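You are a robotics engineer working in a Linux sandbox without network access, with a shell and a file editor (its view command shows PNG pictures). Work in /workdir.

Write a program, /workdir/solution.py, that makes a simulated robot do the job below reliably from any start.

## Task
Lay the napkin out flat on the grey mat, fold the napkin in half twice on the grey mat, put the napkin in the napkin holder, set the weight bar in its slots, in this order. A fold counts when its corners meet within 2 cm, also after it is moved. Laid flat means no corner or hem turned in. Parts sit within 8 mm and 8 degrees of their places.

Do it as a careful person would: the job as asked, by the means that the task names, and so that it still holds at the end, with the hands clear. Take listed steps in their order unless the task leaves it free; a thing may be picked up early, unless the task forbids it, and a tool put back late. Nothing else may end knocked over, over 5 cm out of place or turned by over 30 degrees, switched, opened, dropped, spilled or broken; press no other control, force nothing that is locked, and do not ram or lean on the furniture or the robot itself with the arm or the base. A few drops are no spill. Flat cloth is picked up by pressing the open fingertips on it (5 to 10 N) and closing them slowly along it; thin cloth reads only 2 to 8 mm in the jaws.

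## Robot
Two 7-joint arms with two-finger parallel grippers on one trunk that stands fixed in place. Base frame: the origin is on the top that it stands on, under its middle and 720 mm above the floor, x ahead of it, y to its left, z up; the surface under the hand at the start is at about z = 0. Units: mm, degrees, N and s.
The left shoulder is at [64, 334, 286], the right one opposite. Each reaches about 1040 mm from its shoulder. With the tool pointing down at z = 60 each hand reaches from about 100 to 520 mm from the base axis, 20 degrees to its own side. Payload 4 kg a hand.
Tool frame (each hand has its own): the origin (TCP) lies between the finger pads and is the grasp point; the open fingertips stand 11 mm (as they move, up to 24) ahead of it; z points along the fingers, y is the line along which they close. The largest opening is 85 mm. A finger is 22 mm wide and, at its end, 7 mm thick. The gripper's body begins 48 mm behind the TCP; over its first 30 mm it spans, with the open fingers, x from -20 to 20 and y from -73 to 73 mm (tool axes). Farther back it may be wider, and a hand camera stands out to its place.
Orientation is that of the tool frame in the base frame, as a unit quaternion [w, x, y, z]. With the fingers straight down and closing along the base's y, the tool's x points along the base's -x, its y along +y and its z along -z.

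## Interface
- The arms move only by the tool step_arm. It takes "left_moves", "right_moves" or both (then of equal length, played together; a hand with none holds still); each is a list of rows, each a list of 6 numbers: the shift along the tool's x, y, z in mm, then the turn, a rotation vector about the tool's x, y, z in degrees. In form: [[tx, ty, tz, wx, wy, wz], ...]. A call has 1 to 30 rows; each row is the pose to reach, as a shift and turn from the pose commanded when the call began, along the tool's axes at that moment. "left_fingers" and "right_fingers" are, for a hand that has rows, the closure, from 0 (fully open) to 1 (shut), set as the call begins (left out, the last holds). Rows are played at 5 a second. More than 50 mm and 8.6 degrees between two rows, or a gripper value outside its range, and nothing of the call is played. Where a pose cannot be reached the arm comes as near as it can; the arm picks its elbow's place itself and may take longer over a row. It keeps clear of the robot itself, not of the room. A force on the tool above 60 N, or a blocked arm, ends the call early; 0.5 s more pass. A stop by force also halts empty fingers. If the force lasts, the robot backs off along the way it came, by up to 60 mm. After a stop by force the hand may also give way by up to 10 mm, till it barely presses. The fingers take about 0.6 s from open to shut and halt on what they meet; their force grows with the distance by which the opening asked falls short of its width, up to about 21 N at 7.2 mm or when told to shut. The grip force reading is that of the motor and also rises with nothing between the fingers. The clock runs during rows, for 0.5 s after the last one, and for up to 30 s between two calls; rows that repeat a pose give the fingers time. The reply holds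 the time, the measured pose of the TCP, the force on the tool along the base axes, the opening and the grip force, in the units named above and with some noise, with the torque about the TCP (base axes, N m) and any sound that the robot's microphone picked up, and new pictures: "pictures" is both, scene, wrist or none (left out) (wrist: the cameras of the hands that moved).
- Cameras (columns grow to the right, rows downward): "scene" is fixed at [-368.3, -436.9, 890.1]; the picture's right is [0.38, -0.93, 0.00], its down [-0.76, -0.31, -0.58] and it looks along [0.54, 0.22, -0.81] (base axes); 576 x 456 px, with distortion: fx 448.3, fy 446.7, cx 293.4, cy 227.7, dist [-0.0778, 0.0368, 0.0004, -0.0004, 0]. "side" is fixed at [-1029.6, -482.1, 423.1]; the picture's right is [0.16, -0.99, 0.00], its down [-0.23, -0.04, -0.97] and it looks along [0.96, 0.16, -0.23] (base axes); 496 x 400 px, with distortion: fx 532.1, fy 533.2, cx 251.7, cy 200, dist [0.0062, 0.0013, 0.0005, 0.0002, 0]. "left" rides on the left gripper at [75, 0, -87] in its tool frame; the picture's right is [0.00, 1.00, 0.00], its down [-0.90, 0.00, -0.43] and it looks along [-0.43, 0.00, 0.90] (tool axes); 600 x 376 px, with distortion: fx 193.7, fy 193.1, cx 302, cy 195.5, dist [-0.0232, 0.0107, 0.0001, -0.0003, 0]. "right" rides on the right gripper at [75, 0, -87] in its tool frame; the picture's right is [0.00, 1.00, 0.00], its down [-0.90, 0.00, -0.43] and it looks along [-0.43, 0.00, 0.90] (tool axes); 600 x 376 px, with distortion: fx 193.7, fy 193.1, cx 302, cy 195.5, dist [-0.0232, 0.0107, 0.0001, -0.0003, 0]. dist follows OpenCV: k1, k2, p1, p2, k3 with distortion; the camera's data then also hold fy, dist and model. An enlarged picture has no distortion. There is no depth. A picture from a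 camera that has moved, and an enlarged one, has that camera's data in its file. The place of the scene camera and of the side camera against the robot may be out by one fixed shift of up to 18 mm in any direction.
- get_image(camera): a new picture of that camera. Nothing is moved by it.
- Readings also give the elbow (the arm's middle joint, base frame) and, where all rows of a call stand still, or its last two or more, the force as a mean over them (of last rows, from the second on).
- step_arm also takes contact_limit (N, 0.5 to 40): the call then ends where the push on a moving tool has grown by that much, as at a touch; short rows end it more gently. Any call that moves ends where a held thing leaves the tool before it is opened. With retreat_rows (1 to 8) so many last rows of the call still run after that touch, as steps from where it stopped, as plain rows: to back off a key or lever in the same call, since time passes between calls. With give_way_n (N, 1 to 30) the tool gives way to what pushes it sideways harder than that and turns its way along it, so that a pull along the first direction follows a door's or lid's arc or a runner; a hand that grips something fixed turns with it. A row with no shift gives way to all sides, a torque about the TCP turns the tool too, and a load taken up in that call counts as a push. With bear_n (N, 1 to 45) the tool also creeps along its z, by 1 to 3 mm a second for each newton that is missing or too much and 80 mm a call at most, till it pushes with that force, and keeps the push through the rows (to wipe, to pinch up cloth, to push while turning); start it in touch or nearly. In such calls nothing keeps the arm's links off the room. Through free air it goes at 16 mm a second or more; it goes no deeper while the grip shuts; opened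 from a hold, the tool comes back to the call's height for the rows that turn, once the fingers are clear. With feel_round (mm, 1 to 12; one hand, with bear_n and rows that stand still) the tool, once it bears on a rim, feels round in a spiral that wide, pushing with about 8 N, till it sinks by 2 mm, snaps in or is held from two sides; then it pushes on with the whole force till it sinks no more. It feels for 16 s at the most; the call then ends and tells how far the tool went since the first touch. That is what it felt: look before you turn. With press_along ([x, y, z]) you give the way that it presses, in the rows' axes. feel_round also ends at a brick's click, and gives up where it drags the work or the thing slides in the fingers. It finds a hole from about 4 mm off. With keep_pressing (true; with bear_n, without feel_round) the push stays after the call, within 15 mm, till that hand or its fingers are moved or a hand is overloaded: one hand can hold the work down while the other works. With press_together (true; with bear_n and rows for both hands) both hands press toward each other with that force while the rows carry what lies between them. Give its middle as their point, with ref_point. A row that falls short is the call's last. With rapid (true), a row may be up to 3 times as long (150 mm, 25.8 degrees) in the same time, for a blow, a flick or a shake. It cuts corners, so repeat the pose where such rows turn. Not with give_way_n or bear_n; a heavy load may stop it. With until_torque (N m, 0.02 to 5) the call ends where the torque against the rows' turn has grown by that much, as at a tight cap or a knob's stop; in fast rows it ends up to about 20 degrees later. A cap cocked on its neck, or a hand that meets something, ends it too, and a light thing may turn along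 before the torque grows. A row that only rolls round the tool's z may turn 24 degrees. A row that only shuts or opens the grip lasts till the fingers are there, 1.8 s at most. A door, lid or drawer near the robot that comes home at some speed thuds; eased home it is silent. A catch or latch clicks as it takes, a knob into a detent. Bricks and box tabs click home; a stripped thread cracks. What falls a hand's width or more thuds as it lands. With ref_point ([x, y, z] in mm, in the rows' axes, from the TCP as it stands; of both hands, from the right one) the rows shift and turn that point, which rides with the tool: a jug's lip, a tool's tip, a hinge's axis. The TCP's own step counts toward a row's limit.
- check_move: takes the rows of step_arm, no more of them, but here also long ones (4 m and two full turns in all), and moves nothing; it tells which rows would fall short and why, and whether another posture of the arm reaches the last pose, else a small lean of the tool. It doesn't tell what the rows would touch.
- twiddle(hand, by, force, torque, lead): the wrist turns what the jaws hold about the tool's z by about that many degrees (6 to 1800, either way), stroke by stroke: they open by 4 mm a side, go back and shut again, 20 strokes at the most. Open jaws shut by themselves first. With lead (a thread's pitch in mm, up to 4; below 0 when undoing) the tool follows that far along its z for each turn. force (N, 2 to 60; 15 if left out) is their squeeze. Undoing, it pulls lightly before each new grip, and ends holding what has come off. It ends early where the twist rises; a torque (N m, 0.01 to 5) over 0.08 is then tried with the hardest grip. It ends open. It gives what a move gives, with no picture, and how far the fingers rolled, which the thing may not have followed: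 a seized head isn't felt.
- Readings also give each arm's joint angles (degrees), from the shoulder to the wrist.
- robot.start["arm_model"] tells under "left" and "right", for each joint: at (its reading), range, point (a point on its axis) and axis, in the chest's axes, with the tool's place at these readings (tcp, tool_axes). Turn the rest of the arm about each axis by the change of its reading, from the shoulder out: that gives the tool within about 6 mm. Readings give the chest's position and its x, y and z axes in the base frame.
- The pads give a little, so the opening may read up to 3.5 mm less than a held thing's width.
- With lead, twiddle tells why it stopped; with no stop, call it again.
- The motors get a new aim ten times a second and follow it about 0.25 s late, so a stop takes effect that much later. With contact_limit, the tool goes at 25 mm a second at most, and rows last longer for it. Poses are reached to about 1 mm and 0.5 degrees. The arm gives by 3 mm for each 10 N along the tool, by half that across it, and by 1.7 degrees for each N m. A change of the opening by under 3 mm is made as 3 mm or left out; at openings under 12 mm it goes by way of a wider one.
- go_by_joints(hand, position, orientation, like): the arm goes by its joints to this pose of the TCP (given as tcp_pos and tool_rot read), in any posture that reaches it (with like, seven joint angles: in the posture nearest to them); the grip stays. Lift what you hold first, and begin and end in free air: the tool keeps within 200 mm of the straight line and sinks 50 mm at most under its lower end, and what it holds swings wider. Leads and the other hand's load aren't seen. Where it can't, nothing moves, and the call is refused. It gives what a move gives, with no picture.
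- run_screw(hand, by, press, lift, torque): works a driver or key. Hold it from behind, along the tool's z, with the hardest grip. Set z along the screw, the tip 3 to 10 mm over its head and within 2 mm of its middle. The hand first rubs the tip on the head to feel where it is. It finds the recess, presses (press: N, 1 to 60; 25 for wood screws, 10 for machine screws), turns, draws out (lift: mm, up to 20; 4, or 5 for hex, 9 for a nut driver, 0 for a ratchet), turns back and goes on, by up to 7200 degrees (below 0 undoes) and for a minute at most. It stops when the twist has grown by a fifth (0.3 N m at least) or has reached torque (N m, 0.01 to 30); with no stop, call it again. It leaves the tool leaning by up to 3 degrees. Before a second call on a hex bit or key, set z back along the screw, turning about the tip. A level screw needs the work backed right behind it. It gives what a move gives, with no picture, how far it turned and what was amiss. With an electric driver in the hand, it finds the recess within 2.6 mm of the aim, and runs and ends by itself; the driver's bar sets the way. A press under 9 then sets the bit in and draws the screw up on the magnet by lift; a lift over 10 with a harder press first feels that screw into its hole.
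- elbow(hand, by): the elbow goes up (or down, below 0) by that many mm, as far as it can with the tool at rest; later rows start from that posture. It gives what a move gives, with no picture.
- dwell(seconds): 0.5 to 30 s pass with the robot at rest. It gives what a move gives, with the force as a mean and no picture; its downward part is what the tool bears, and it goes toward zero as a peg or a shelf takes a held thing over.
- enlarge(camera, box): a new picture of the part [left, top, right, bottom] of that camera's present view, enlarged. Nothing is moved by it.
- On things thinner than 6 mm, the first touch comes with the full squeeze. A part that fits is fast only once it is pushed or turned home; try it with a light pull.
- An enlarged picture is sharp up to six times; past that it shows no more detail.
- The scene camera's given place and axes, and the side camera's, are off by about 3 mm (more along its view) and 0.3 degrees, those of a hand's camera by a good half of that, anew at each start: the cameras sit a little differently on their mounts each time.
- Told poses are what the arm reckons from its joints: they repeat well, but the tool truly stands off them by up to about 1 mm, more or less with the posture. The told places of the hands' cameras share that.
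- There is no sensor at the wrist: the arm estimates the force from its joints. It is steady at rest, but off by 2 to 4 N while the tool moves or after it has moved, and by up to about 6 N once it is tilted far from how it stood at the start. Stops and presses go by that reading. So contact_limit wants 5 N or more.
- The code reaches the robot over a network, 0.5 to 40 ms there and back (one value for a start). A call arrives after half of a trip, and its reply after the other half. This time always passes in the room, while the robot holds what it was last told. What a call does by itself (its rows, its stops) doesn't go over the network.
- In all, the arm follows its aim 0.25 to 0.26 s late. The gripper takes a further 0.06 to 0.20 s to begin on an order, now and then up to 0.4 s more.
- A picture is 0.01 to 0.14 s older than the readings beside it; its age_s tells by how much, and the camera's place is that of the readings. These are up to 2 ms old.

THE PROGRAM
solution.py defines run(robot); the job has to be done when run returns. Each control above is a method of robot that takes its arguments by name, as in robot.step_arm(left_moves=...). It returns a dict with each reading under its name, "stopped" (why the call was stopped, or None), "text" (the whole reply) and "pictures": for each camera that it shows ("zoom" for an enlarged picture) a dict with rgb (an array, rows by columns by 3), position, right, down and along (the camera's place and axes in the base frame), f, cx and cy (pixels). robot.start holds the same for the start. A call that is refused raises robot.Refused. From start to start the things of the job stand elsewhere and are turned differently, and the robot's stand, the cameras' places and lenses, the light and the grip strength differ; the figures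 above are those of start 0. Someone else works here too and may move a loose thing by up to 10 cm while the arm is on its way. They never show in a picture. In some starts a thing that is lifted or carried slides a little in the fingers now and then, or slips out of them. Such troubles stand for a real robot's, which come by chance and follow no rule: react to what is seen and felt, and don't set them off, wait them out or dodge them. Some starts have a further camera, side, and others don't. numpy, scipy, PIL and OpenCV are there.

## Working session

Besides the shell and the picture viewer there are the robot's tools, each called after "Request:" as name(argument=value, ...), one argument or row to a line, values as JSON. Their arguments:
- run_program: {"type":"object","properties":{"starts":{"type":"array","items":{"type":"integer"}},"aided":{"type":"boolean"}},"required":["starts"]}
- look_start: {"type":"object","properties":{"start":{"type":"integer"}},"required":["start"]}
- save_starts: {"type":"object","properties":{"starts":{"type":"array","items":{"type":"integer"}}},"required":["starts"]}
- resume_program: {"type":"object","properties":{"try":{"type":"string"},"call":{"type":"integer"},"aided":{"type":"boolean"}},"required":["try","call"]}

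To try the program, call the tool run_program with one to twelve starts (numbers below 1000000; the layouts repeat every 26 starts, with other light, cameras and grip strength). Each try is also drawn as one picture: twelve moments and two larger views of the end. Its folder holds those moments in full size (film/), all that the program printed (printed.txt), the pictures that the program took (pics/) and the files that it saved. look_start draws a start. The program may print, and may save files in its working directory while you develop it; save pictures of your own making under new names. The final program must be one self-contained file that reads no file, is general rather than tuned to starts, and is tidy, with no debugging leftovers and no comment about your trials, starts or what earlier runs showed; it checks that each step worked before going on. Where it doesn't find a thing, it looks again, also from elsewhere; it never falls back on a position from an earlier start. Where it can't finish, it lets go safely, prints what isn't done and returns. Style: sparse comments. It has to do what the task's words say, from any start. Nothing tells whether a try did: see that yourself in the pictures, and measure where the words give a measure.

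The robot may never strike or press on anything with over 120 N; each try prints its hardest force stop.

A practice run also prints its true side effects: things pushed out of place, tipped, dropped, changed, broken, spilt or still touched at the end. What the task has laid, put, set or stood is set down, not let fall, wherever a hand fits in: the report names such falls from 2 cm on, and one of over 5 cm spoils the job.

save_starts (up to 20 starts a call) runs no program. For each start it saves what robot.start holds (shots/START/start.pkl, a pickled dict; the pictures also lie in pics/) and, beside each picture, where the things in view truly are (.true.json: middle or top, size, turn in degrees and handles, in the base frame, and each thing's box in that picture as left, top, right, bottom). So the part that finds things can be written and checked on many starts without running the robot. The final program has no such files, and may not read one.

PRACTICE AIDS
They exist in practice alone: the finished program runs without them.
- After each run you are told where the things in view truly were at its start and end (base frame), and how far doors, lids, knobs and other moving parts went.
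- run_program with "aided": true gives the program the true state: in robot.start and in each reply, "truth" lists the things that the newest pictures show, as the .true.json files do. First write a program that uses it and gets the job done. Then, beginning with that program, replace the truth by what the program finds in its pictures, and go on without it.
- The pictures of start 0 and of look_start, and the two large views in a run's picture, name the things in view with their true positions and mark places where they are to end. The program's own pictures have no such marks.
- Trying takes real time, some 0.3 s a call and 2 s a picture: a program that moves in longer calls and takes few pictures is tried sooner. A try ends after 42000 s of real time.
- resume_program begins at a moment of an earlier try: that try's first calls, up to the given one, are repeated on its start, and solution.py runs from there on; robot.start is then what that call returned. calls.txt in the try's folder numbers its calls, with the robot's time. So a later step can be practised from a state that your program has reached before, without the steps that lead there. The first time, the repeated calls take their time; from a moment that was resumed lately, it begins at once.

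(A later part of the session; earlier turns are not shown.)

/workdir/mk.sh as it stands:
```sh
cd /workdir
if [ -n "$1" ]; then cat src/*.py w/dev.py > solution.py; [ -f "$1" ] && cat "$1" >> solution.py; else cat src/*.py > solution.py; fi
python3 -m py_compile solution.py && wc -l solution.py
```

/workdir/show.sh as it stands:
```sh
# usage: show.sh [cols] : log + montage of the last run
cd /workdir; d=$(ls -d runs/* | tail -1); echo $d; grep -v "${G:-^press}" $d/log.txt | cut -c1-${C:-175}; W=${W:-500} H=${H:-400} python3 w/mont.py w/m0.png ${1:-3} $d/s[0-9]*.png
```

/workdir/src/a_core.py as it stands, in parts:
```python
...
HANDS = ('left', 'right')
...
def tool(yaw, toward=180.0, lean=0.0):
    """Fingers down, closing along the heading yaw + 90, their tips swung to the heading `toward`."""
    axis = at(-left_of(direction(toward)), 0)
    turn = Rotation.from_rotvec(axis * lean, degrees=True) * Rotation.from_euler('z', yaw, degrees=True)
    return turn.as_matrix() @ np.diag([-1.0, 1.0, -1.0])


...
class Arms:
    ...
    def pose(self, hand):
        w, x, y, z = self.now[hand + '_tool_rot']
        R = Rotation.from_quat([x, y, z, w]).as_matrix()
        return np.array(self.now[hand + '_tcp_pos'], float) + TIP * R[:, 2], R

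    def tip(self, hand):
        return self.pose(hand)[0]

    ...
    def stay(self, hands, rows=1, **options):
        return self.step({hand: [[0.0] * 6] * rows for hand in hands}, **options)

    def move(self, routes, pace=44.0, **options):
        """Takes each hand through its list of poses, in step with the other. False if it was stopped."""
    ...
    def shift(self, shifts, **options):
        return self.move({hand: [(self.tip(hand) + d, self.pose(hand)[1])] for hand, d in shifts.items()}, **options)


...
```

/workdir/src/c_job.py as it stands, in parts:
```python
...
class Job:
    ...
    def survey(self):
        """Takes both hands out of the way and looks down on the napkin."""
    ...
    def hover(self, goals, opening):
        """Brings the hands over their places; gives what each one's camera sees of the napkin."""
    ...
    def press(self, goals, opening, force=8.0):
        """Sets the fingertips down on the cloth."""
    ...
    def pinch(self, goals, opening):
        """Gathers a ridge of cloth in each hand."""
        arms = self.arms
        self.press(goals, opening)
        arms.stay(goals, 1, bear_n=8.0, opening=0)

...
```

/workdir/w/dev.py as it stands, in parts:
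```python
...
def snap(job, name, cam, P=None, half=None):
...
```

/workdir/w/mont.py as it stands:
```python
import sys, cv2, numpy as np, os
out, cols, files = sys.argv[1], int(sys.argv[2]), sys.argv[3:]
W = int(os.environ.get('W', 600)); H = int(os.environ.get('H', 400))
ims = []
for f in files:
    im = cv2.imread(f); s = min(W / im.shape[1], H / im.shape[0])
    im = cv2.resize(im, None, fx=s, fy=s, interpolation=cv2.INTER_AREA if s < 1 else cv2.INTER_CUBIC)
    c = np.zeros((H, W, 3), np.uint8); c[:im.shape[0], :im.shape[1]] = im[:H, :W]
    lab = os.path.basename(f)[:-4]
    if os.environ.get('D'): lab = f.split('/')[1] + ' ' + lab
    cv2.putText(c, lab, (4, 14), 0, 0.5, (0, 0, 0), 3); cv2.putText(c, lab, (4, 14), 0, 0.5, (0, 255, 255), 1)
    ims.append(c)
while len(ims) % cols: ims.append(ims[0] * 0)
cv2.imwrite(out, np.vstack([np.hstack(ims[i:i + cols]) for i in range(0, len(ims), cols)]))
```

Request:
resume_program(
  try="027_start12",
  call=62,
  aided=true,
)

```text
start 12: the program ran to its end; ended at 119 s after 9 calls; force stops 0; side effects: nh napkin is still touched; picture: runs/028_start12/film.png
truly, at the start (base frame, mm): napkin middle [193.0, -150.0, 11.0], its own corners [[129.0, 37.0, 1.0], [25.0, -216.0, 1.0], [153.0, -303.0, 2.0], [294.0, -48.0, 3.0]], 53% lying open; grey mat top [182.0, -180.0, 0.0], turned -90.0 degrees; napkin holder top [100.0, -580.0, 4.0], turned -90.0 degrees; weight bar middle [278.0, -510.0, 17.0], turned 93.0 degrees; napkin holder middle [100.0, -580.0, 21.0], turned -90.0 degrees
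truly, at the end (base frame, mm): napkin middle [315.0, -96.0, 9.0], its own corners [[220.0, 69.0, 2.0], [226.0, -256.0, 2.0], [238.0, -275.0, 1.0], [229.0, 79.0, 1.0]], 45% lying open; grey mat top [182.0, -180.0, 0.0], turned -90.0 degrees; napkin holder top [100.0, -580.0, 4.0], turned -90.0 degrees; weight bar middle [278.0, -510.0, 17.0], turned 93.0 degrees; plate rack leaflet middle [404.0, 120.0, -172.0], turned -90.0 degrees
```

```bash
cd /workdir && d=$(ls -d runs/* | tail -1); cut -c1-170 $d/log.txt
cat > w/e1.py <<'E'

def run(robot):
    job=Job(robot); arms=job.arms
    for k in range(2): arms.stay(HANDS,2,bear_n=20.0)
    arms.stay(HANDS,1,bear_n=20.0,opening=0)
    arms.shift({hand: (0, 0, 40) for hand in HANDS}, pace=20)
E
sh mk.sh w/e1.py
```

```text
run:1            t110.4 r21 l[242,-93,1] F[-1,4,7] w38.0 r[385,-94,0] F[0,-2,8] w38.4 | [[221,91,2],[223,-275,1],[228,-284,1],[223,89,1]] 0.5 15.0
run:1            t111.3 r27 l[243,-93,1] F[0,3,7] w33.6 r[385,-94,1] F[0,-2,9] w34.0 | [[221,87,2],[225,-274,1],[230,-283,1],[222,85,1]] 0.5 14.0
run:1            t112.4 r33 l[243,-93,1] F[-1,3,8] w30.4 r[385,-95,1] F[0,-3,8] w29.6 | [[222,86,2],[226,-274,1],[231,-282,1],[224,84,1]] 0.5 15.0
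run:1            t113.3 r37 l[243,-93,1] F[0,3,8] w26.0 r[385,-95,1] F[1,-2,9] w26.4 | [[222,86,2],[226,-273,2],[231,-282,1],[224,83,1]] 0.49 17.0
run:1            t114.2 r43 l[243,-93,1] F[0,3,9] w21.6 r[385,-94,2] F[2,-2,8] w22.0 | [[221,83,2],[225,-272,2],[232,-281,1],[224,83,1]] 0.49 19.0
run:1            t115.1 r48 l[243,-94,2] F[0,2,8] w18.4 r[385,-94,2] F[1,-2,8] w17.6 | [[222,82,1],[226,-270,2],[233,-281,1],[226,83,1]] 0.49 20.0
run:1            t116.0 r54 l[243,-93,2] F[-1,2,8] w14.0 r[385,-95,2] F[1,-2,8] w14.4 | [[222,81,1],[225,-268,2],[233,-281,1],[226,83,1]] 0.48 20.0
run:1            t117.5 r65 l[242,-93,2] F[0,1,8] w2.0 r[385,-95,1] F[0,-1,6] w2.0 | [[220,75,2],[224,-263,2],[236,-282,1],[230,84,1]] 0.46 28.0
run:2            t119.2 r75 l[242,-92,38] F[0,2,0] w2.0 r[384,-95,39] F[-1,0,0] w2.0 | [[220,69,2],[226,-256,2],[238,-275,1],[229,79,1]] 0.45 56.0
533 solution.py
```

Request:
resume_program(
  try="027_start12",
  call=62,
  aided=true,
)

```text
start 12: the program ran to its end; ended at 119 s after 4 calls; force stops 0; side effects: nh napkin is still touched; picture: runs/029_start12/film.png
truly, at the start (base frame, mm): napkin middle [193.0, -150.0, 11.0], its own corners [[129.0, 37.0, 1.0], [25.0, -216.0, 1.0], [153.0, -303.0, 2.0], [294.0, -48.0, 3.0]], 53% lying open; grey mat top [182.0, -180.0, 0.0], turned -90.0 degrees; napkin holder top [100.0, -580.0, 4.0], turned -90.0 degrees; weight bar middle [278.0, -510.0, 17.0], turned 93.0 degrees; napkin holder middle [100.0, -580.0, 21.0], turned -90.0 degrees
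truly, at the end (base frame, mm): napkin middle [315.0, -96.0, 7.0], its own corners [[220.0, 71.0, 2.0], [227.0, -260.0, 2.0], [239.0, -279.0, 1.0], [229.0, 83.0, 1.0]], 46% lying open; grey mat top [182.0, -180.0, 0.0], turned -90.0 degrees; napkin holder top [100.0, -580.0, 4.0], turned -90.0 degrees; weight bar middle [278.0, -510.0, 17.0], turned 93.0 degrees; plate rack leaflet middle [404.0, 120.0, -172.0], turned -90.0 degrees
```

```bash
cd /workdir && d=$(ls -d runs/* | tail -1); cut -c1-170 $d/log.txt
```

```text
run:2            t110.8 r16 l[242,-93,-1] F[-1,5,19] w43.6 r[385,-92,-1] F[0,0,18] w42.8 | [[225,93,2],[229,-276,1],[234,-285,1],[227,91,1]] 0.51 14.0
run:2            t112.2 r25 l[242,-93,-1] F[-1,6,21] w43.6 r[385,-92,-1] F[-1,-1,20] w44.0 | [[225,93,2],[229,-276,1],[234,-285,1],[227,91,1]] 0.51 14.0
run:1            t117.7 r68 l[243,-95,2] F[1,3,20] w2.4 r[387,-95,1] F[1,-2,20] w2.8 | [[220,73,2],[229,-266,2],[239,-282,1],[228,83,1]] 0.45 38.0
run:2            t119.4 r80 l[242,-94,30] F[-1,1,0] w2.0 r[385,-95,32] F[-2,0,0] w2.0 | [[220,71,2],[227,-260,2],[239,-279,1],[229,83,1]] 0.46 48.0
```

```bash
cd /workdir && cat > w/e1.py <<'E'

def run(robot):
    job=Job(robot); arms=job.arms
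    snap(job,'w42','left',(235,-93,5),50)
    for w in (30,18,0):
        arms.stay(HANDS,1,bear_n=8.0,opening=w)
        snap(job,'w%d'%w,'left',(235,-93,5),50)
    snap(job,'r0','right',(390,-93,5),50)
    arms.shift({hand: (0, 0, 25) for hand in HANDS}, pace=20)
    snap(job,'up','left',(235,-93,15),60)
E
sh mk.sh w/e1.py
```

```text
537 solution.py
```

Request:
resume_program(
  try="027_start12",
  call=62,
  aided=true,
)

```text
start 12: the program ran to its end; ended at 119 s after 16 calls; force stops 0; side effects: nh napkin is still touched; picture: runs/030_start12/film.png
truly, at the start (base frame, mm): napkin middle [193.0, -150.0, 11.0], its own corners [[129.0, 37.0, 1.0], [25.0, -216.0, 1.0], [153.0, -303.0, 2.0], [294.0, -48.0, 3.0]], 53% lying open; grey mat top [182.0, -180.0, 0.0], turned -90.0 degrees; napkin holder top [100.0, -580.0, 4.0], turned -90.0 degrees; weight bar middle [278.0, -510.0, 17.0], turned 93.0 degrees; napkin holder middle [100.0, -580.0, 21.0], turned -90.0 degrees
truly, at the end (base frame, mm): napkin middle [314.0, -96.0, 5.0], its own corners [[220.0, 75.0, 2.0], [226.0, -263.0, 2.0], [237.0, -280.0, 1.0], [229.0, 83.0, 1.0]], 47% lying open; grey mat top [182.0, -180.0, 0.0], turned -90.0 degrees; napkin holder top [100.0, -580.0, 4.0], turned -90.0 degrees; weight bar middle [278.0, -510.0, 17.0], turned 93.0 degrees; plate rack leaflet middle [404.0, 120.0, -172.0], turned -90.0 degrees
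```

```bash
cd /workdir && W=560 H=360 sh show.sh 3
```

```text
runs/030_start12
run:1            t110.9 r15 l[243,-93,1] F[0,3,8] w30.0 r[385,-95,1] F[0,-2,9] w30.0 | [[220,85,2],[225,-273,1],[230,-282,1],[222,83,1]] 0.5 15.0
run:1            t112.0 r24 l[243,-94,2] F[2,4,10] w18.4 r[386,-95,2] F[0,-2,9] w18.8 | [[221,81,1],[225,-270,2],[232,-281,1],[225,83,1]] 0.49 19.0
run:1            t117.6 r63 l[242,-93,2] F[1,3,7] w2.0 r[385,-94,1] F[0,-1,8] w2.0 | [[220,76,2],[225,-264,2],[237,-282,1],[228,83,1]] 0.46 25.0
run:2            t118.7 r72 l[242,-92,23] F[1,1,0] w2.0 r[385,-95,23] F[-1,-1,0] w2.0 | [[220,75,2],[226,-263,2],[237,-280,1],[229,83,1]] 0.47 40.0
```

View /workdir/w/m0.png

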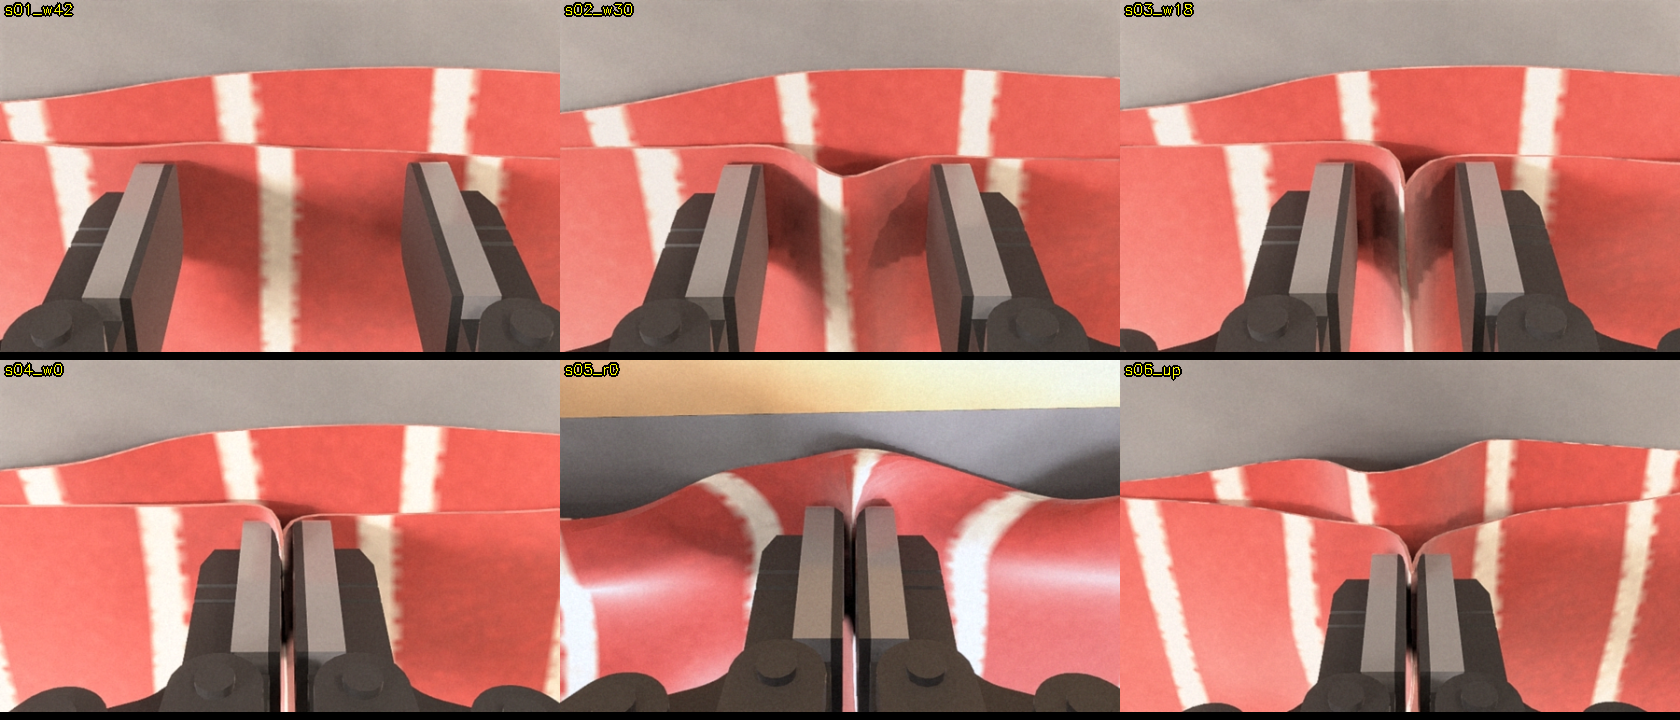

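```bash
cd /workdir
cat > w/e1.py <<'E'

def run(robot):
    job=Job(robot); arms=job.arms
    arms.stay(HANDS,1,bear_n=8.0,opening=28)
    snap(job,'w28','left',(235,-93,5),50)
    arms.shift({hand: (0, 0, 12) for hand in HANDS}, pace=20)
    snap(job,'eased','left',(235,-93,5),50)
    arms.shift({hand: (0, 0, -11) for hand in HANDS}, pace=20)
    arms.stay(HANDS,2,bear_n=8.0)
    snap(job,'again','left',(235,-93,5),50)
    arms.stay(HANDS,1,bear_n=8.0,opening=0)
    snap(job,'w0','left',(235,-93,5),50)
    snap(job,'r0','right',(390,-93,5),50)
    arms.shift({hand: (0, 0, 25) for hand in HANDS}, pace=20)
    snap(job,'up','left',(235,-93,15),60)
E
sh mk.sh w/e1.py
```

```text
542 solution.py
```

Request:
resume_program(
  try="027_start12",
  call=62,
  aided=true,
)

```text
start 12: the program ran to its end; ended at 120 s after 18 calls; force stops 0; side effects: nh napkin is still touched; picture: runs/031_start12/film.png
truly, at the start (base frame, mm): napkin middle [193.0, -150.0, 11.0], its own corners [[129.0, 37.0, 1.0], [25.0, -216.0, 1.0], [153.0, -303.0, 2.0], [294.0, -48.0, 3.0]], 53% lying open; grey mat top [182.0, -180.0, 0.0], turned -90.0 degrees; napkin holder top [100.0, -580.0, 4.0], turned -90.0 degrees; weight bar middle [278.0, -510.0, 17.0], turned 93.0 degrees; napkin holder middle [100.0, -580.0, 21.0], turned -90.0 degrees
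truly, at the end (base frame, mm): napkin middle [314.0, -97.0, 5.0], its own corners [[220.0, 75.0, 2.0], [227.0, -264.0, 2.0], [236.0, -281.0, 1.0], [228.0, 83.0, 1.0]], 47% lying open; grey mat top [182.0, -180.0, 0.0], turned -90.0 degrees; napkin holder top [100.0, -580.0, 4.0], turned -90.0 degrees; weight bar middle [278.0, -510.0, 17.0], turned 93.0 degrees; plate rack leaflet middle [404.0, 120.0, -172.0], turned -90.0 degrees
```

```bash
cd /workdir && W=480 H=300 sh show.sh 3
```

```text
runs/031_start12
run:1            t110.6 r14 l[243,-93,2] F[0,3,7] w28.0 r[385,-95,1] F[0,-2,9] w28.0 | [[220,85,2],[224,-272,1],[230,-281,1],[222,83,1]] 0.5 15.0
run:1            t112.1 r20 l[243,-93,10] F[1,2,0] w27.6 r[384,-95,10] F[1,0,1] w27.2 | [[220,86,2],[224,-273,1],[230,-282,1],[222,84,1]] 0.5 15.0
run:1            t112.9 r24 l[242,-94,1] F[1,2,5] w27.6 r[385,-95,1] F[-1,0,6] w27.6 | [[220,86,2],[224,-273,1],[230,-282,1],[222,84,1]] 0.5 15.0
run:2            t113.8 r29 l[242,-94,1] F[0,3,8] w27.6 r[385,-95,1] F[-1,0,7] w27.6 | [[220,86,2],[224,-273,1],[230,-282,1],[222,84,1]] 0.5 15.0
run:1            t119.3 r68 l[242,-95,2] F[-1,1,8] w2.0 r[385,-95,1] F[0,1,9] w2.0 | [[220,76,2],[227,-266,2],[236,-282,1],[228,83,1]] 0.46 24.0
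run:2            t120.3 r76 l[242,-93,22] F[0,2,2] w2.0 r[384,-95,23] F[-1,-1,-2] w2.0 | [[220,75,2],[227,-264,2],[236,-281,1],[228,83,1]] 0.47 41.0
```

View /workdir/w/m0.png

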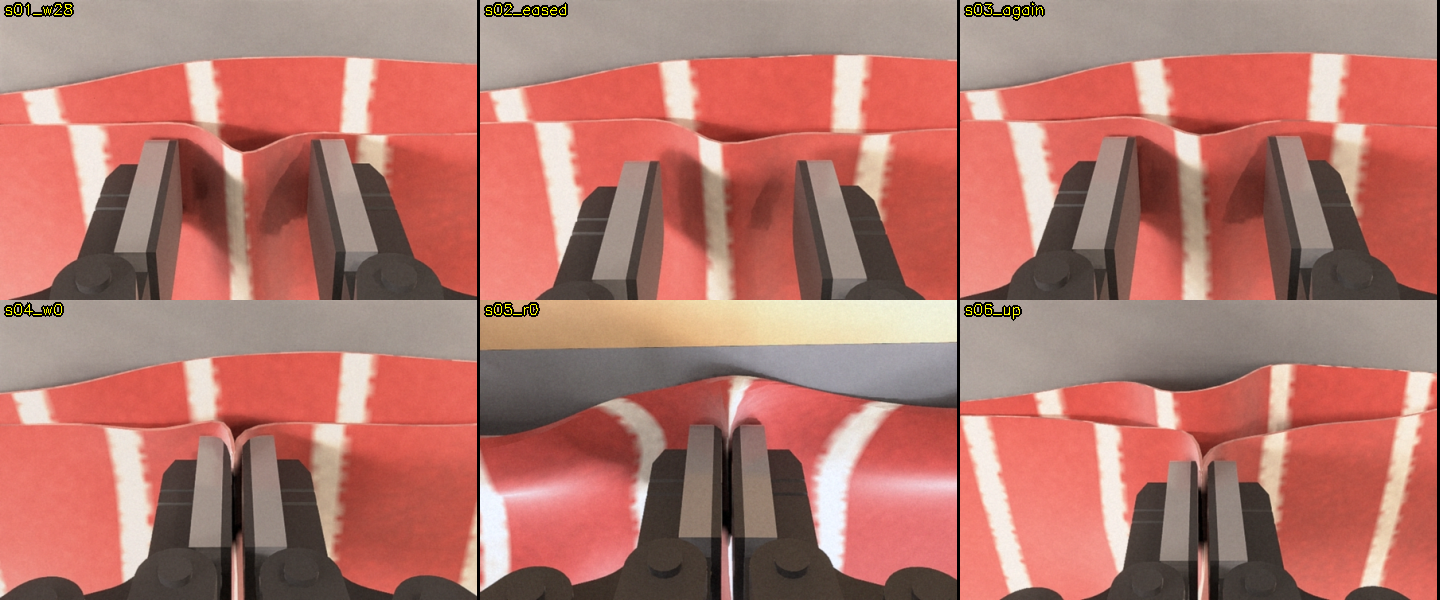

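```bash
cd /workdir
cat > w/e1.py <<'E'
W=42
def run(robot):
    job=Job(robot); arms=job.arms
    goals={'left':(np.array([222.,-93]),tool(0)),'right':(np.array([402.,-95]),tool(180))}
    job.hover(goals,W); job.press(goals,W)
    snap(job,'l','left',(225,-93,5),60)
    snap(job,'r','right',(400,-93,5),60)
    arms.stay(HANDS,1,bear_n=8.0,opening=0)
    snap(job,'w0','left',(225,-93,5),60)
    snap(job,'r0','right',(400,-93,5),60)
    arms.shift({hand: (0, 0, 40) for hand in HANDS}, pace=20)
    snap(job,'up','left',(225,-93,35),60)
    snap(job,'up','right',(400,-93,35),60)
E
sh mk.sh w/e1.py
```

```text
540 solution.py
```

Request:
resume_program(
  try="027_start12",
  call=60,
  aided=true,
)

```text
start 12: the program ran to its end; ended at 114 s after 17 calls; force stops 0; side effects: nh napkin is still touched; picture: runs/032_start12/film.png
truly, at the start (base frame, mm): napkin middle [193.0, -150.0, 11.0], its own corners [[129.0, 37.0, 1.0], [25.0, -216.0, 1.0], [153.0, -303.0, 2.0], [294.0, -48.0, 3.0]], 53% lying open; grey mat top [182.0, -180.0, 0.0], turned -90.0 degrees; napkin holder top [100.0, -580.0, 4.0], turned -90.0 degrees; weight bar middle [278.0, -510.0, 17.0], turned 93.0 degrees; napkin holder middle [100.0, -580.0, 21.0], turned -90.0 degrees
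truly, at the end (base frame, mm): napkin middle [314.0, -94.0, 9.0], its own corners [[216.0, 70.0, 2.0], [228.0, -256.0, 2.0], [238.0, -268.0, 1.0], [228.0, 80.0, 1.0]], 44% lying open; grey mat top [182.0, -180.0, 0.0], turned -90.0 degrees; napkin holder top [100.0, -580.0, 4.0], turned -90.0 degrees; weight bar middle [278.0, -510.0, 17.0], turned 93.0 degrees; plate rack leaflet middle [404.0, 120.0, -172.0], turned -90.0 degrees
```

```bash
cd /workdir && W=480 H=300 sh show.sh 3
```

```text
runs/032_start12
hover:1          t108.2 r7 l[222,-93,75] F[1,2,1] w42.0 r[402,-95,75] F[1,-1,0] w42.4 | [[224,96,2],[220,-277,1],[225,-286,1],[225,94,1]] 0.52 15.0
run:1            t113.3 r29 l[222,-93,2] F[1,2,7] w1.6 r[402,-95,2] F[0,1,6] w8.0 | [[213,74,2],[218,-261,2],[227,-273,1],[225,83,1]] 0.47 24.0
run:2            t114.3 r37 l[221,-92,39] F[-1,0,0] w1.6 r[401,-95,39] F[0,1,-1] w2.0 | [[216,70,2],[228,-256,2],[238,-268,1],[228,80,1]] 0.44 57.0
```

View /workdir/w/m0.png

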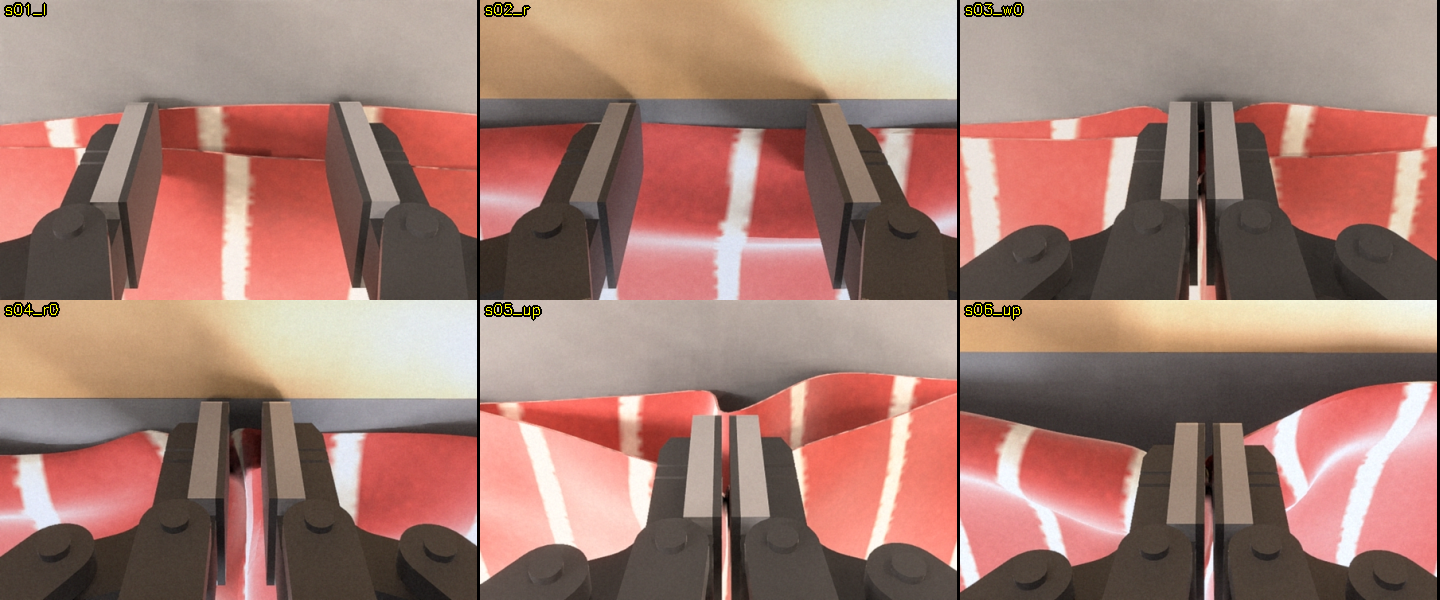

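```bash
cd /workdir
cat > w/e1.py <<'E'
W=74
def run(robot):
    job=Job(robot); arms=job.arms
    goals={'left':(np.array([236.,-94]),tool(0)),'right':(np.array([390.,-95]),tool(180))}
    job.hover(goals,W); job.press(goals,W)
    arms.stay(HANDS,1,bear_n=8.0,opening=52)
    snap(job,'l','left',(225,-93,5),70)
    arms.stay(HANDS,1,bear_n=8.0,opening=30)
    snap(job,'l','left',(225,-93,5),70)
    arms.stay(HANDS,1,bear_n=8.0,opening=0)
    snap(job,'w0','left',(225,-93,5),70)
    snap(job,'r0','right',(400,-93,5),70)
    arms.shift({hand: (0, 0, 40) for hand in HANDS}, pace=20)
    snap(job,'up','left',(225,-93,35),70)
    snap(job,'up','right',(400,-93,35),70)
E
sh mk.sh w/e1.py
```

```text
542 solution.py
```

Request:
resume_program(
  try="027_start12",
  call=60,
  aided=true,
)

```text
start 12: the program ran to its end; ended at 121 s after 19 calls; force stops 0; side effects: nh napkin is still touched; picture: runs/033_start12/film.png
truly, at the start (base frame, mm): napkin middle [193.0, -150.0, 11.0], its own corners [[129.0, 37.0, 1.0], [25.0, -216.0, 1.0], [153.0, -303.0, 2.0], [294.0, -48.0, 3.0]], 53% lying open; grey mat top [182.0, -180.0, 0.0], turned -90.0 degrees; napkin holder top [100.0, -580.0, 4.0], turned -90.0 degrees; weight bar middle [278.0, -510.0, 17.0], turned 93.0 degrees; napkin holder middle [100.0, -580.0, 21.0], turned -90.0 degrees
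truly, at the end (base frame, mm): napkin middle [313.0, -96.0, 15.0], its own corners [[219.0, 49.0, 1.0], [229.0, -241.0, 2.0], [234.0, -250.0, 1.0], [223.0, 51.0, 1.0]], 40% lying open; grey mat top [182.0, -180.0, 0.0], turned -90.0 degrees; napkin holder top [100.0, -580.0, 4.0], turned -90.0 degrees; weight bar middle [278.0, -510.0, 17.0], turned 93.0 degrees; plate rack leaflet middle [404.0, 120.0, -172.0], turned -90.0 degrees
```

```bash
cd /workdir && W=480 H=300 sh show.sh 3
```

```text
runs/033_start12
hover:1          t108.0 r7 l[237,-94,75] F[1,0,2] w74.0 r[391,-95,76] F[1,0,0] w74.4 | [[224,96,2],[220,-277,1],[225,-286,1],[225,94,1]] 0.52 15.0
run:1            t112.6 r25 l[236,-95,-2] F[0,0,10] w52.8 r[390,-95,-2] F[1,0,8] w52.4 | [[219,81,2],[224,-268,1],[229,-277,1],[221,79,1]] 0.48 20.0
run:1            t114.4 r35 l[236,-95,1] F[0,3,8] w30.4 r[390,-95,1] F[1,-1,10] w30.0 | [[221,72,2],[224,-257,1],[228,-266,1],[223,70,1]] 0.46 29.0
run:1            t119.9 r75 l[237,-95,2] F[0,1,8] w3.6 r[388,-95,2] F[-3,0,8] w2.8 | [[217,58,1],[227,-250,1],[233,-258,1],[222,60,1]] 0.42 32.0
run:2            t121.0 r84 l[236,-94,38] F[3,2,2] w3.6 r[388,-95,39] F[0,-1,-2] w2.8 | [[219,49,1],[229,-241,2],[234,-250,1],[223,51,1]] 0.4 68.0
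```

View /workdir/w/m0.png

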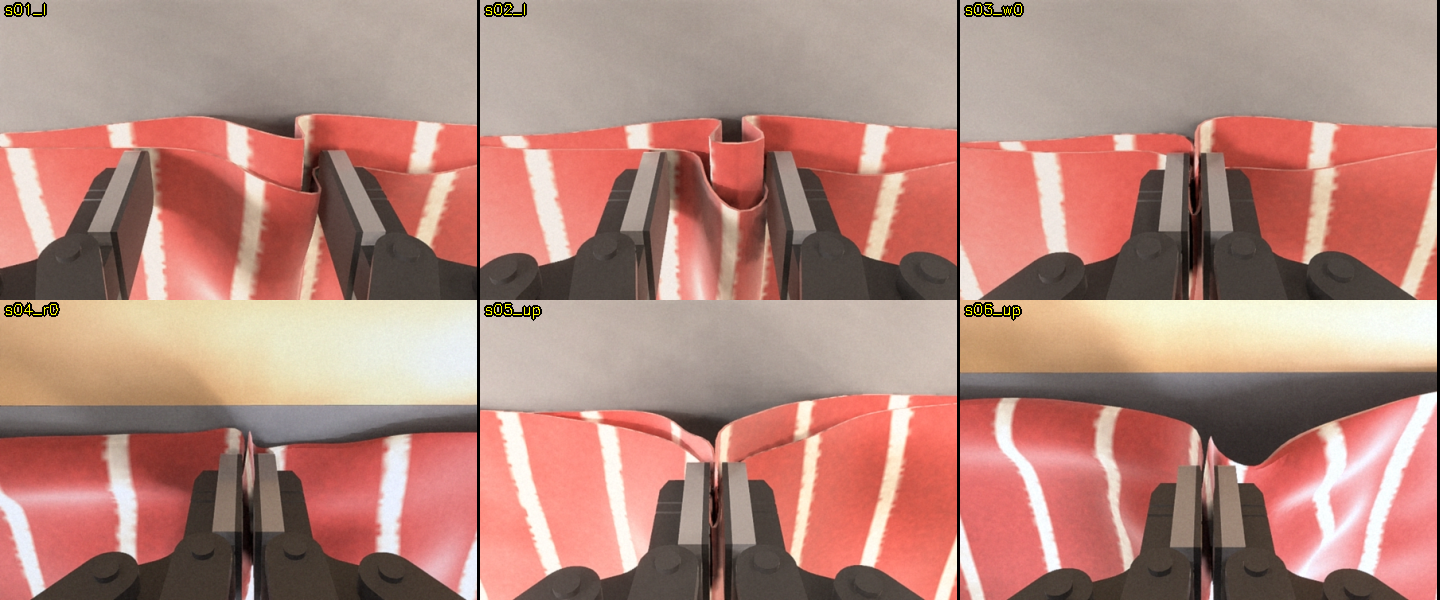

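```bash
cd /workdir && tail -6 runs/033_start12/calls.txt
cat > w/e1.py <<'E'
def run(robot):
    job=Job(robot); arms=job.arms
    half=76; start=-95
    def both(*stations):
        return {hand: [((310 - side * half, y, z), tool(90 - 90 * side, 90, lean)) for y, z, lean in stations]
                for hand, side in zip(HANDS, (1, -1))}
    arms.move(both((start + 20, 120, 0), (start + 90, 185, 0), (105, 185, 5)), pace=30)
    snap(job,'hang','scene',(310,100,100),170)
    arms.move(both((75, 152, 10), (15, 136, 20), (-80, 65, 30), (-150, 15, 33)), pace=25)
    snap(job,'laid','left',(235,-110,5),120)
    arms.stay(HANDS, 1, opening=22)
    arms.move(both((-180, 40, 27), (-195, 80, 15)), pace=25)
    snap(job,'rel','left',(235,-110,5),120)
    arms.move({'left': [((240, 0, 200), tool(0))],
               'right': [((400, -300, 200), tool(179)), ((400, -400, 250), tool(90))]})
    job.survey()
    snap(job,'end','scene',(300,-90,0),200)
    snap(job,'end','side',(300,-90,0),200)
E
sh mk.sh w/e1.py
```

```text
74 120.0 s enlarge
75 121.0 s step_arm
76 121.0 s get_image
77 121.0 s enlarge
78 121.0 s get_image
79 121.0 s enlarge
545 solution.py
```

Request:
resume_program(
  try="033_start12",
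  call=75,
  aided=true,
)

```text
start 12: the program ran to its end; ended at 138 s after 16 calls; force stops 0; side effects: none; picture: runs/034_start12/film.png
truly, at the start (base frame, mm): napkin middle [193.0, -150.0, 11.0], its own corners [[129.0, 37.0, 1.0], [25.0, -216.0, 1.0], [153.0, -303.0, 2.0], [294.0, -48.0, 3.0]], 53% lying open; grey mat top [182.0, -180.0, 0.0], turned -90.0 degrees; napkin holder top [100.0, -580.0, 4.0], turned -90.0 degrees; weight bar middle [278.0, -510.0, 17.0], turned 93.0 degrees; napkin holder middle [100.0, -580.0, 21.0], turned -90.0 degrees
truly, at the end (base frame, mm): napkin middle [314.0, -86.0, 5.0], its own corners [[217.0, 3.0, 1.0], [232.0, 0.0, 1.0], [247.0, 20.0, 1.0], [223.0, 6.0, 1.0]], 26% lying open; grey mat top [182.0, -180.0, 0.0], turned -90.0 degrees; napkin holder top [100.0, -580.0, 4.0], turned -90.0 degrees; weight bar middle [278.0, -510.0, 17.0], turned 93.0 degrees; napkin holder middle [100.0, -580.0, 21.0], turned -90.0 degrees
```

```bash
cd /workdir && W=480 H=360 sh show.sh 3
```

```text
runs/034_start12
run:11           t124.4 r125 l[235,105,184] F[0,1,2] w3.2 r[385,104,185] F[0,0,1] w2.8 | [[217,121,31],[230,105,26],[246,112,12],[224,111,26]] 0.06 213.0
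run:14           t128.6 r170 l[235,-150,14] F[-2,2,1] w3.2 r[386,-149,16] F[-1,2,-1] w2.8 | [[217,4,1],[232,0,1],[246,20,1],[223,7,1]] 0.25 40.0
run:1            t129.5 r179 l[235,-150,14] F[-2,2,1] w22.4 r[386,-149,16] F[-1,2,-1] w22.0 | [[217,3,1],[232,0,1],[246,20,1],[223,6,1]] 0.26 36.0
run:4            t132.0 r190 l[234,-196,79] F[0,4,1] w22.4 r[386,-196,80] F[0,-1,-1] w22.0 | [[217,3,1],[232,0,1],[247,20,1],[223,6,1]] 0.26 32.0
run:18           t136.2 r195 l[241,1,201] F[0,0,0] w22.4 r[400,-400,250] F[1,2,0] w22.0 | [[217,3,1],[232,0,1],[247,20,1],[223,6,1]] 0.26 32.0
survey:12        t137.8 r196 l[267,41,261] F[0,2,0] w84.8 r[407,-450,256] F[0,1,0] w85.2 | [[217,3,1],[232,0,1],[247,20,1],[223,6,1]] 0.26 32.0 STOP stopped in row 6 (left han
   SEEN area 0.263 corners [[218, 2], [228, -182], [413, -179], [404, 6]] len [185.0, 185.0, 185.0, 186.0] square [[217, 2], [222, -182], [414, -186], [404, 6]]
```

View /workdir/w/m0.png

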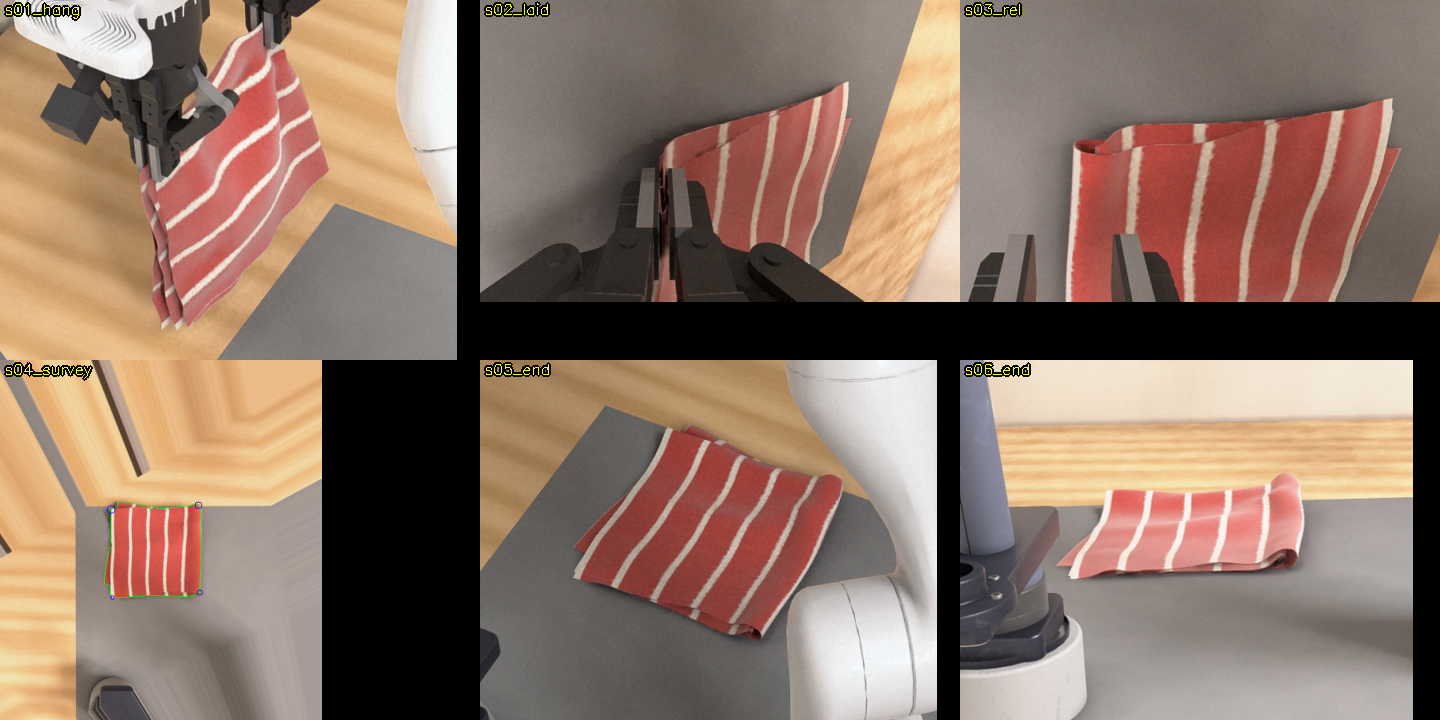

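```bash
cd /workdir
cat > w/e1.py <<'E'
def plough(job, hand, x, hem, span, gap, R, sgn, view):
    arms=job.arms; W=span+gap
    goals={hand:(np.array([x,hem+sgn*(gap-W/2)]),R)}
    job.hover(goals,W); job.press(goals,W)
    snap(job,'p',hand,view,60)
    w=W; k=0
    while w>14:
        n=max(w-10,12); d=(w-n)/2; w=n; k+=1
        arms.move({hand:[(arms.tip(hand)+np.array([0,-sgn*d,0]),arms.pose(hand)[1])]},bear_n=8.0,opening=w)
        if k<4: snap(job,'w%d'%w,hand,view,60)
    arms.stay([hand],1,bear_n=8.0,opening=0)
    snap(job,'w0',hand,view,60)
    arms.shift({hand:(0,0,40)},pace=20)
    snap(job,'up',hand,(view[0],view[1],35),60)
def run(robot):
    job=Job(robot); arms=job.arms
    plough(job,'left',238,96,36,6,tool(0),1,(228,72,5))
E
sh mk.sh w/e1.py
```

```text
544 solution.py
```

Request:
resume_program(
  try="023_start12",
  call=56,
  aided=true,
)

```text
start 12: the program ran to its end; ended at 114 s after 21 calls; force stops 0; side effects: nh napkin is still touched; picture: runs/035_start12/film.png
truly, at the start (base frame, mm): napkin middle [193.0, -150.0, 11.0], its own corners [[129.0, 37.0, 1.0], [25.0, -216.0, 1.0], [153.0, -303.0, 2.0], [294.0, -48.0, 3.0]], 53% lying open; grey mat top [182.0, -180.0, 0.0], turned -90.0 degrees; napkin holder top [100.0, -580.0, 4.0], turned -90.0 degrees; weight bar middle [278.0, -510.0, 17.0], turned 93.0 degrees; napkin holder middle [100.0, -580.0, 21.0], turned -90.0 degrees
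truly, at the end (base frame, mm): napkin middle [310.0, -94.0, 4.0], its own corners [[224.0, 66.0, 40.0], [219.0, -275.0, 1.0], [223.0, -284.0, 1.0], [226.0, 95.0, 1.0]], 51% lying open; grey mat top [182.0, -180.0, 0.0], turned -90.0 degrees; napkin holder top [100.0, -580.0, 4.0], turned -90.0 degrees; weight bar middle [278.0, -510.0, 17.0], turned 93.0 degrees; plate rack leaflet middle [404.0, 120.0, -172.0], turned -90.0 degrees; napkin holder middle [100.0, -580.0, 21.0], turned -90.0 degrees
```

```bash
cd /workdir && W=480 H=300 sh show.sh 3
```

```text
runs/035_start12
hover:12         t101.8 r4 l[238,81,75] F[0,2,2] w42.0 r[421,-559,267] F[-1,0,0] w85.2 | [[224,96,2],[220,-277,1],[225,-286,1],[225,94,1]] 0.52 15.0
plough:1         t106.2 r25 l[239,75,1] F[-3,2,11] w32.8 r[421,-559,267] F[-1,0,0] w85.2 | [[224,90,2],[220,-277,1],[225,-286,1],[225,92,0]] 0.52 15.0
plough:1         t107.0 r30 l[239,71,2] F[-2,2,10] w20.0 r[421,-559,267] F[-1,0,0] w85.2 | [[224,80,3],[220,-277,1],[224,-286,1],[226,91,1]] 0.51 15.0
plough:1         t107.7 r35 l[239,65,2] F[-1,2,10] w10.0 r[421,-559,267] F[-1,0,0] w85.2 | [[225,70,2],[219,-275,1],[223,-284,1],[226,93,1]] 0.51 16.0
plough:1         t113.3 r74 l[239,65,2] F[-1,2,8] w2.8 r[421,-559,267] F[-1,0,0] w85.2 | [[225,66,2],[219,-275,1],[223,-284,1],[226,93,1]] 0.5 16.0
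plough:2         t114.4 r82 l[238,66,39] F[-1,1,1] w2.4 r[421,-559,267] F[-1,0,0] w85.2 | [[224,66,40],[219,-275,1],[223,-284,1],[226,95,1]] 0.51 54.0
```

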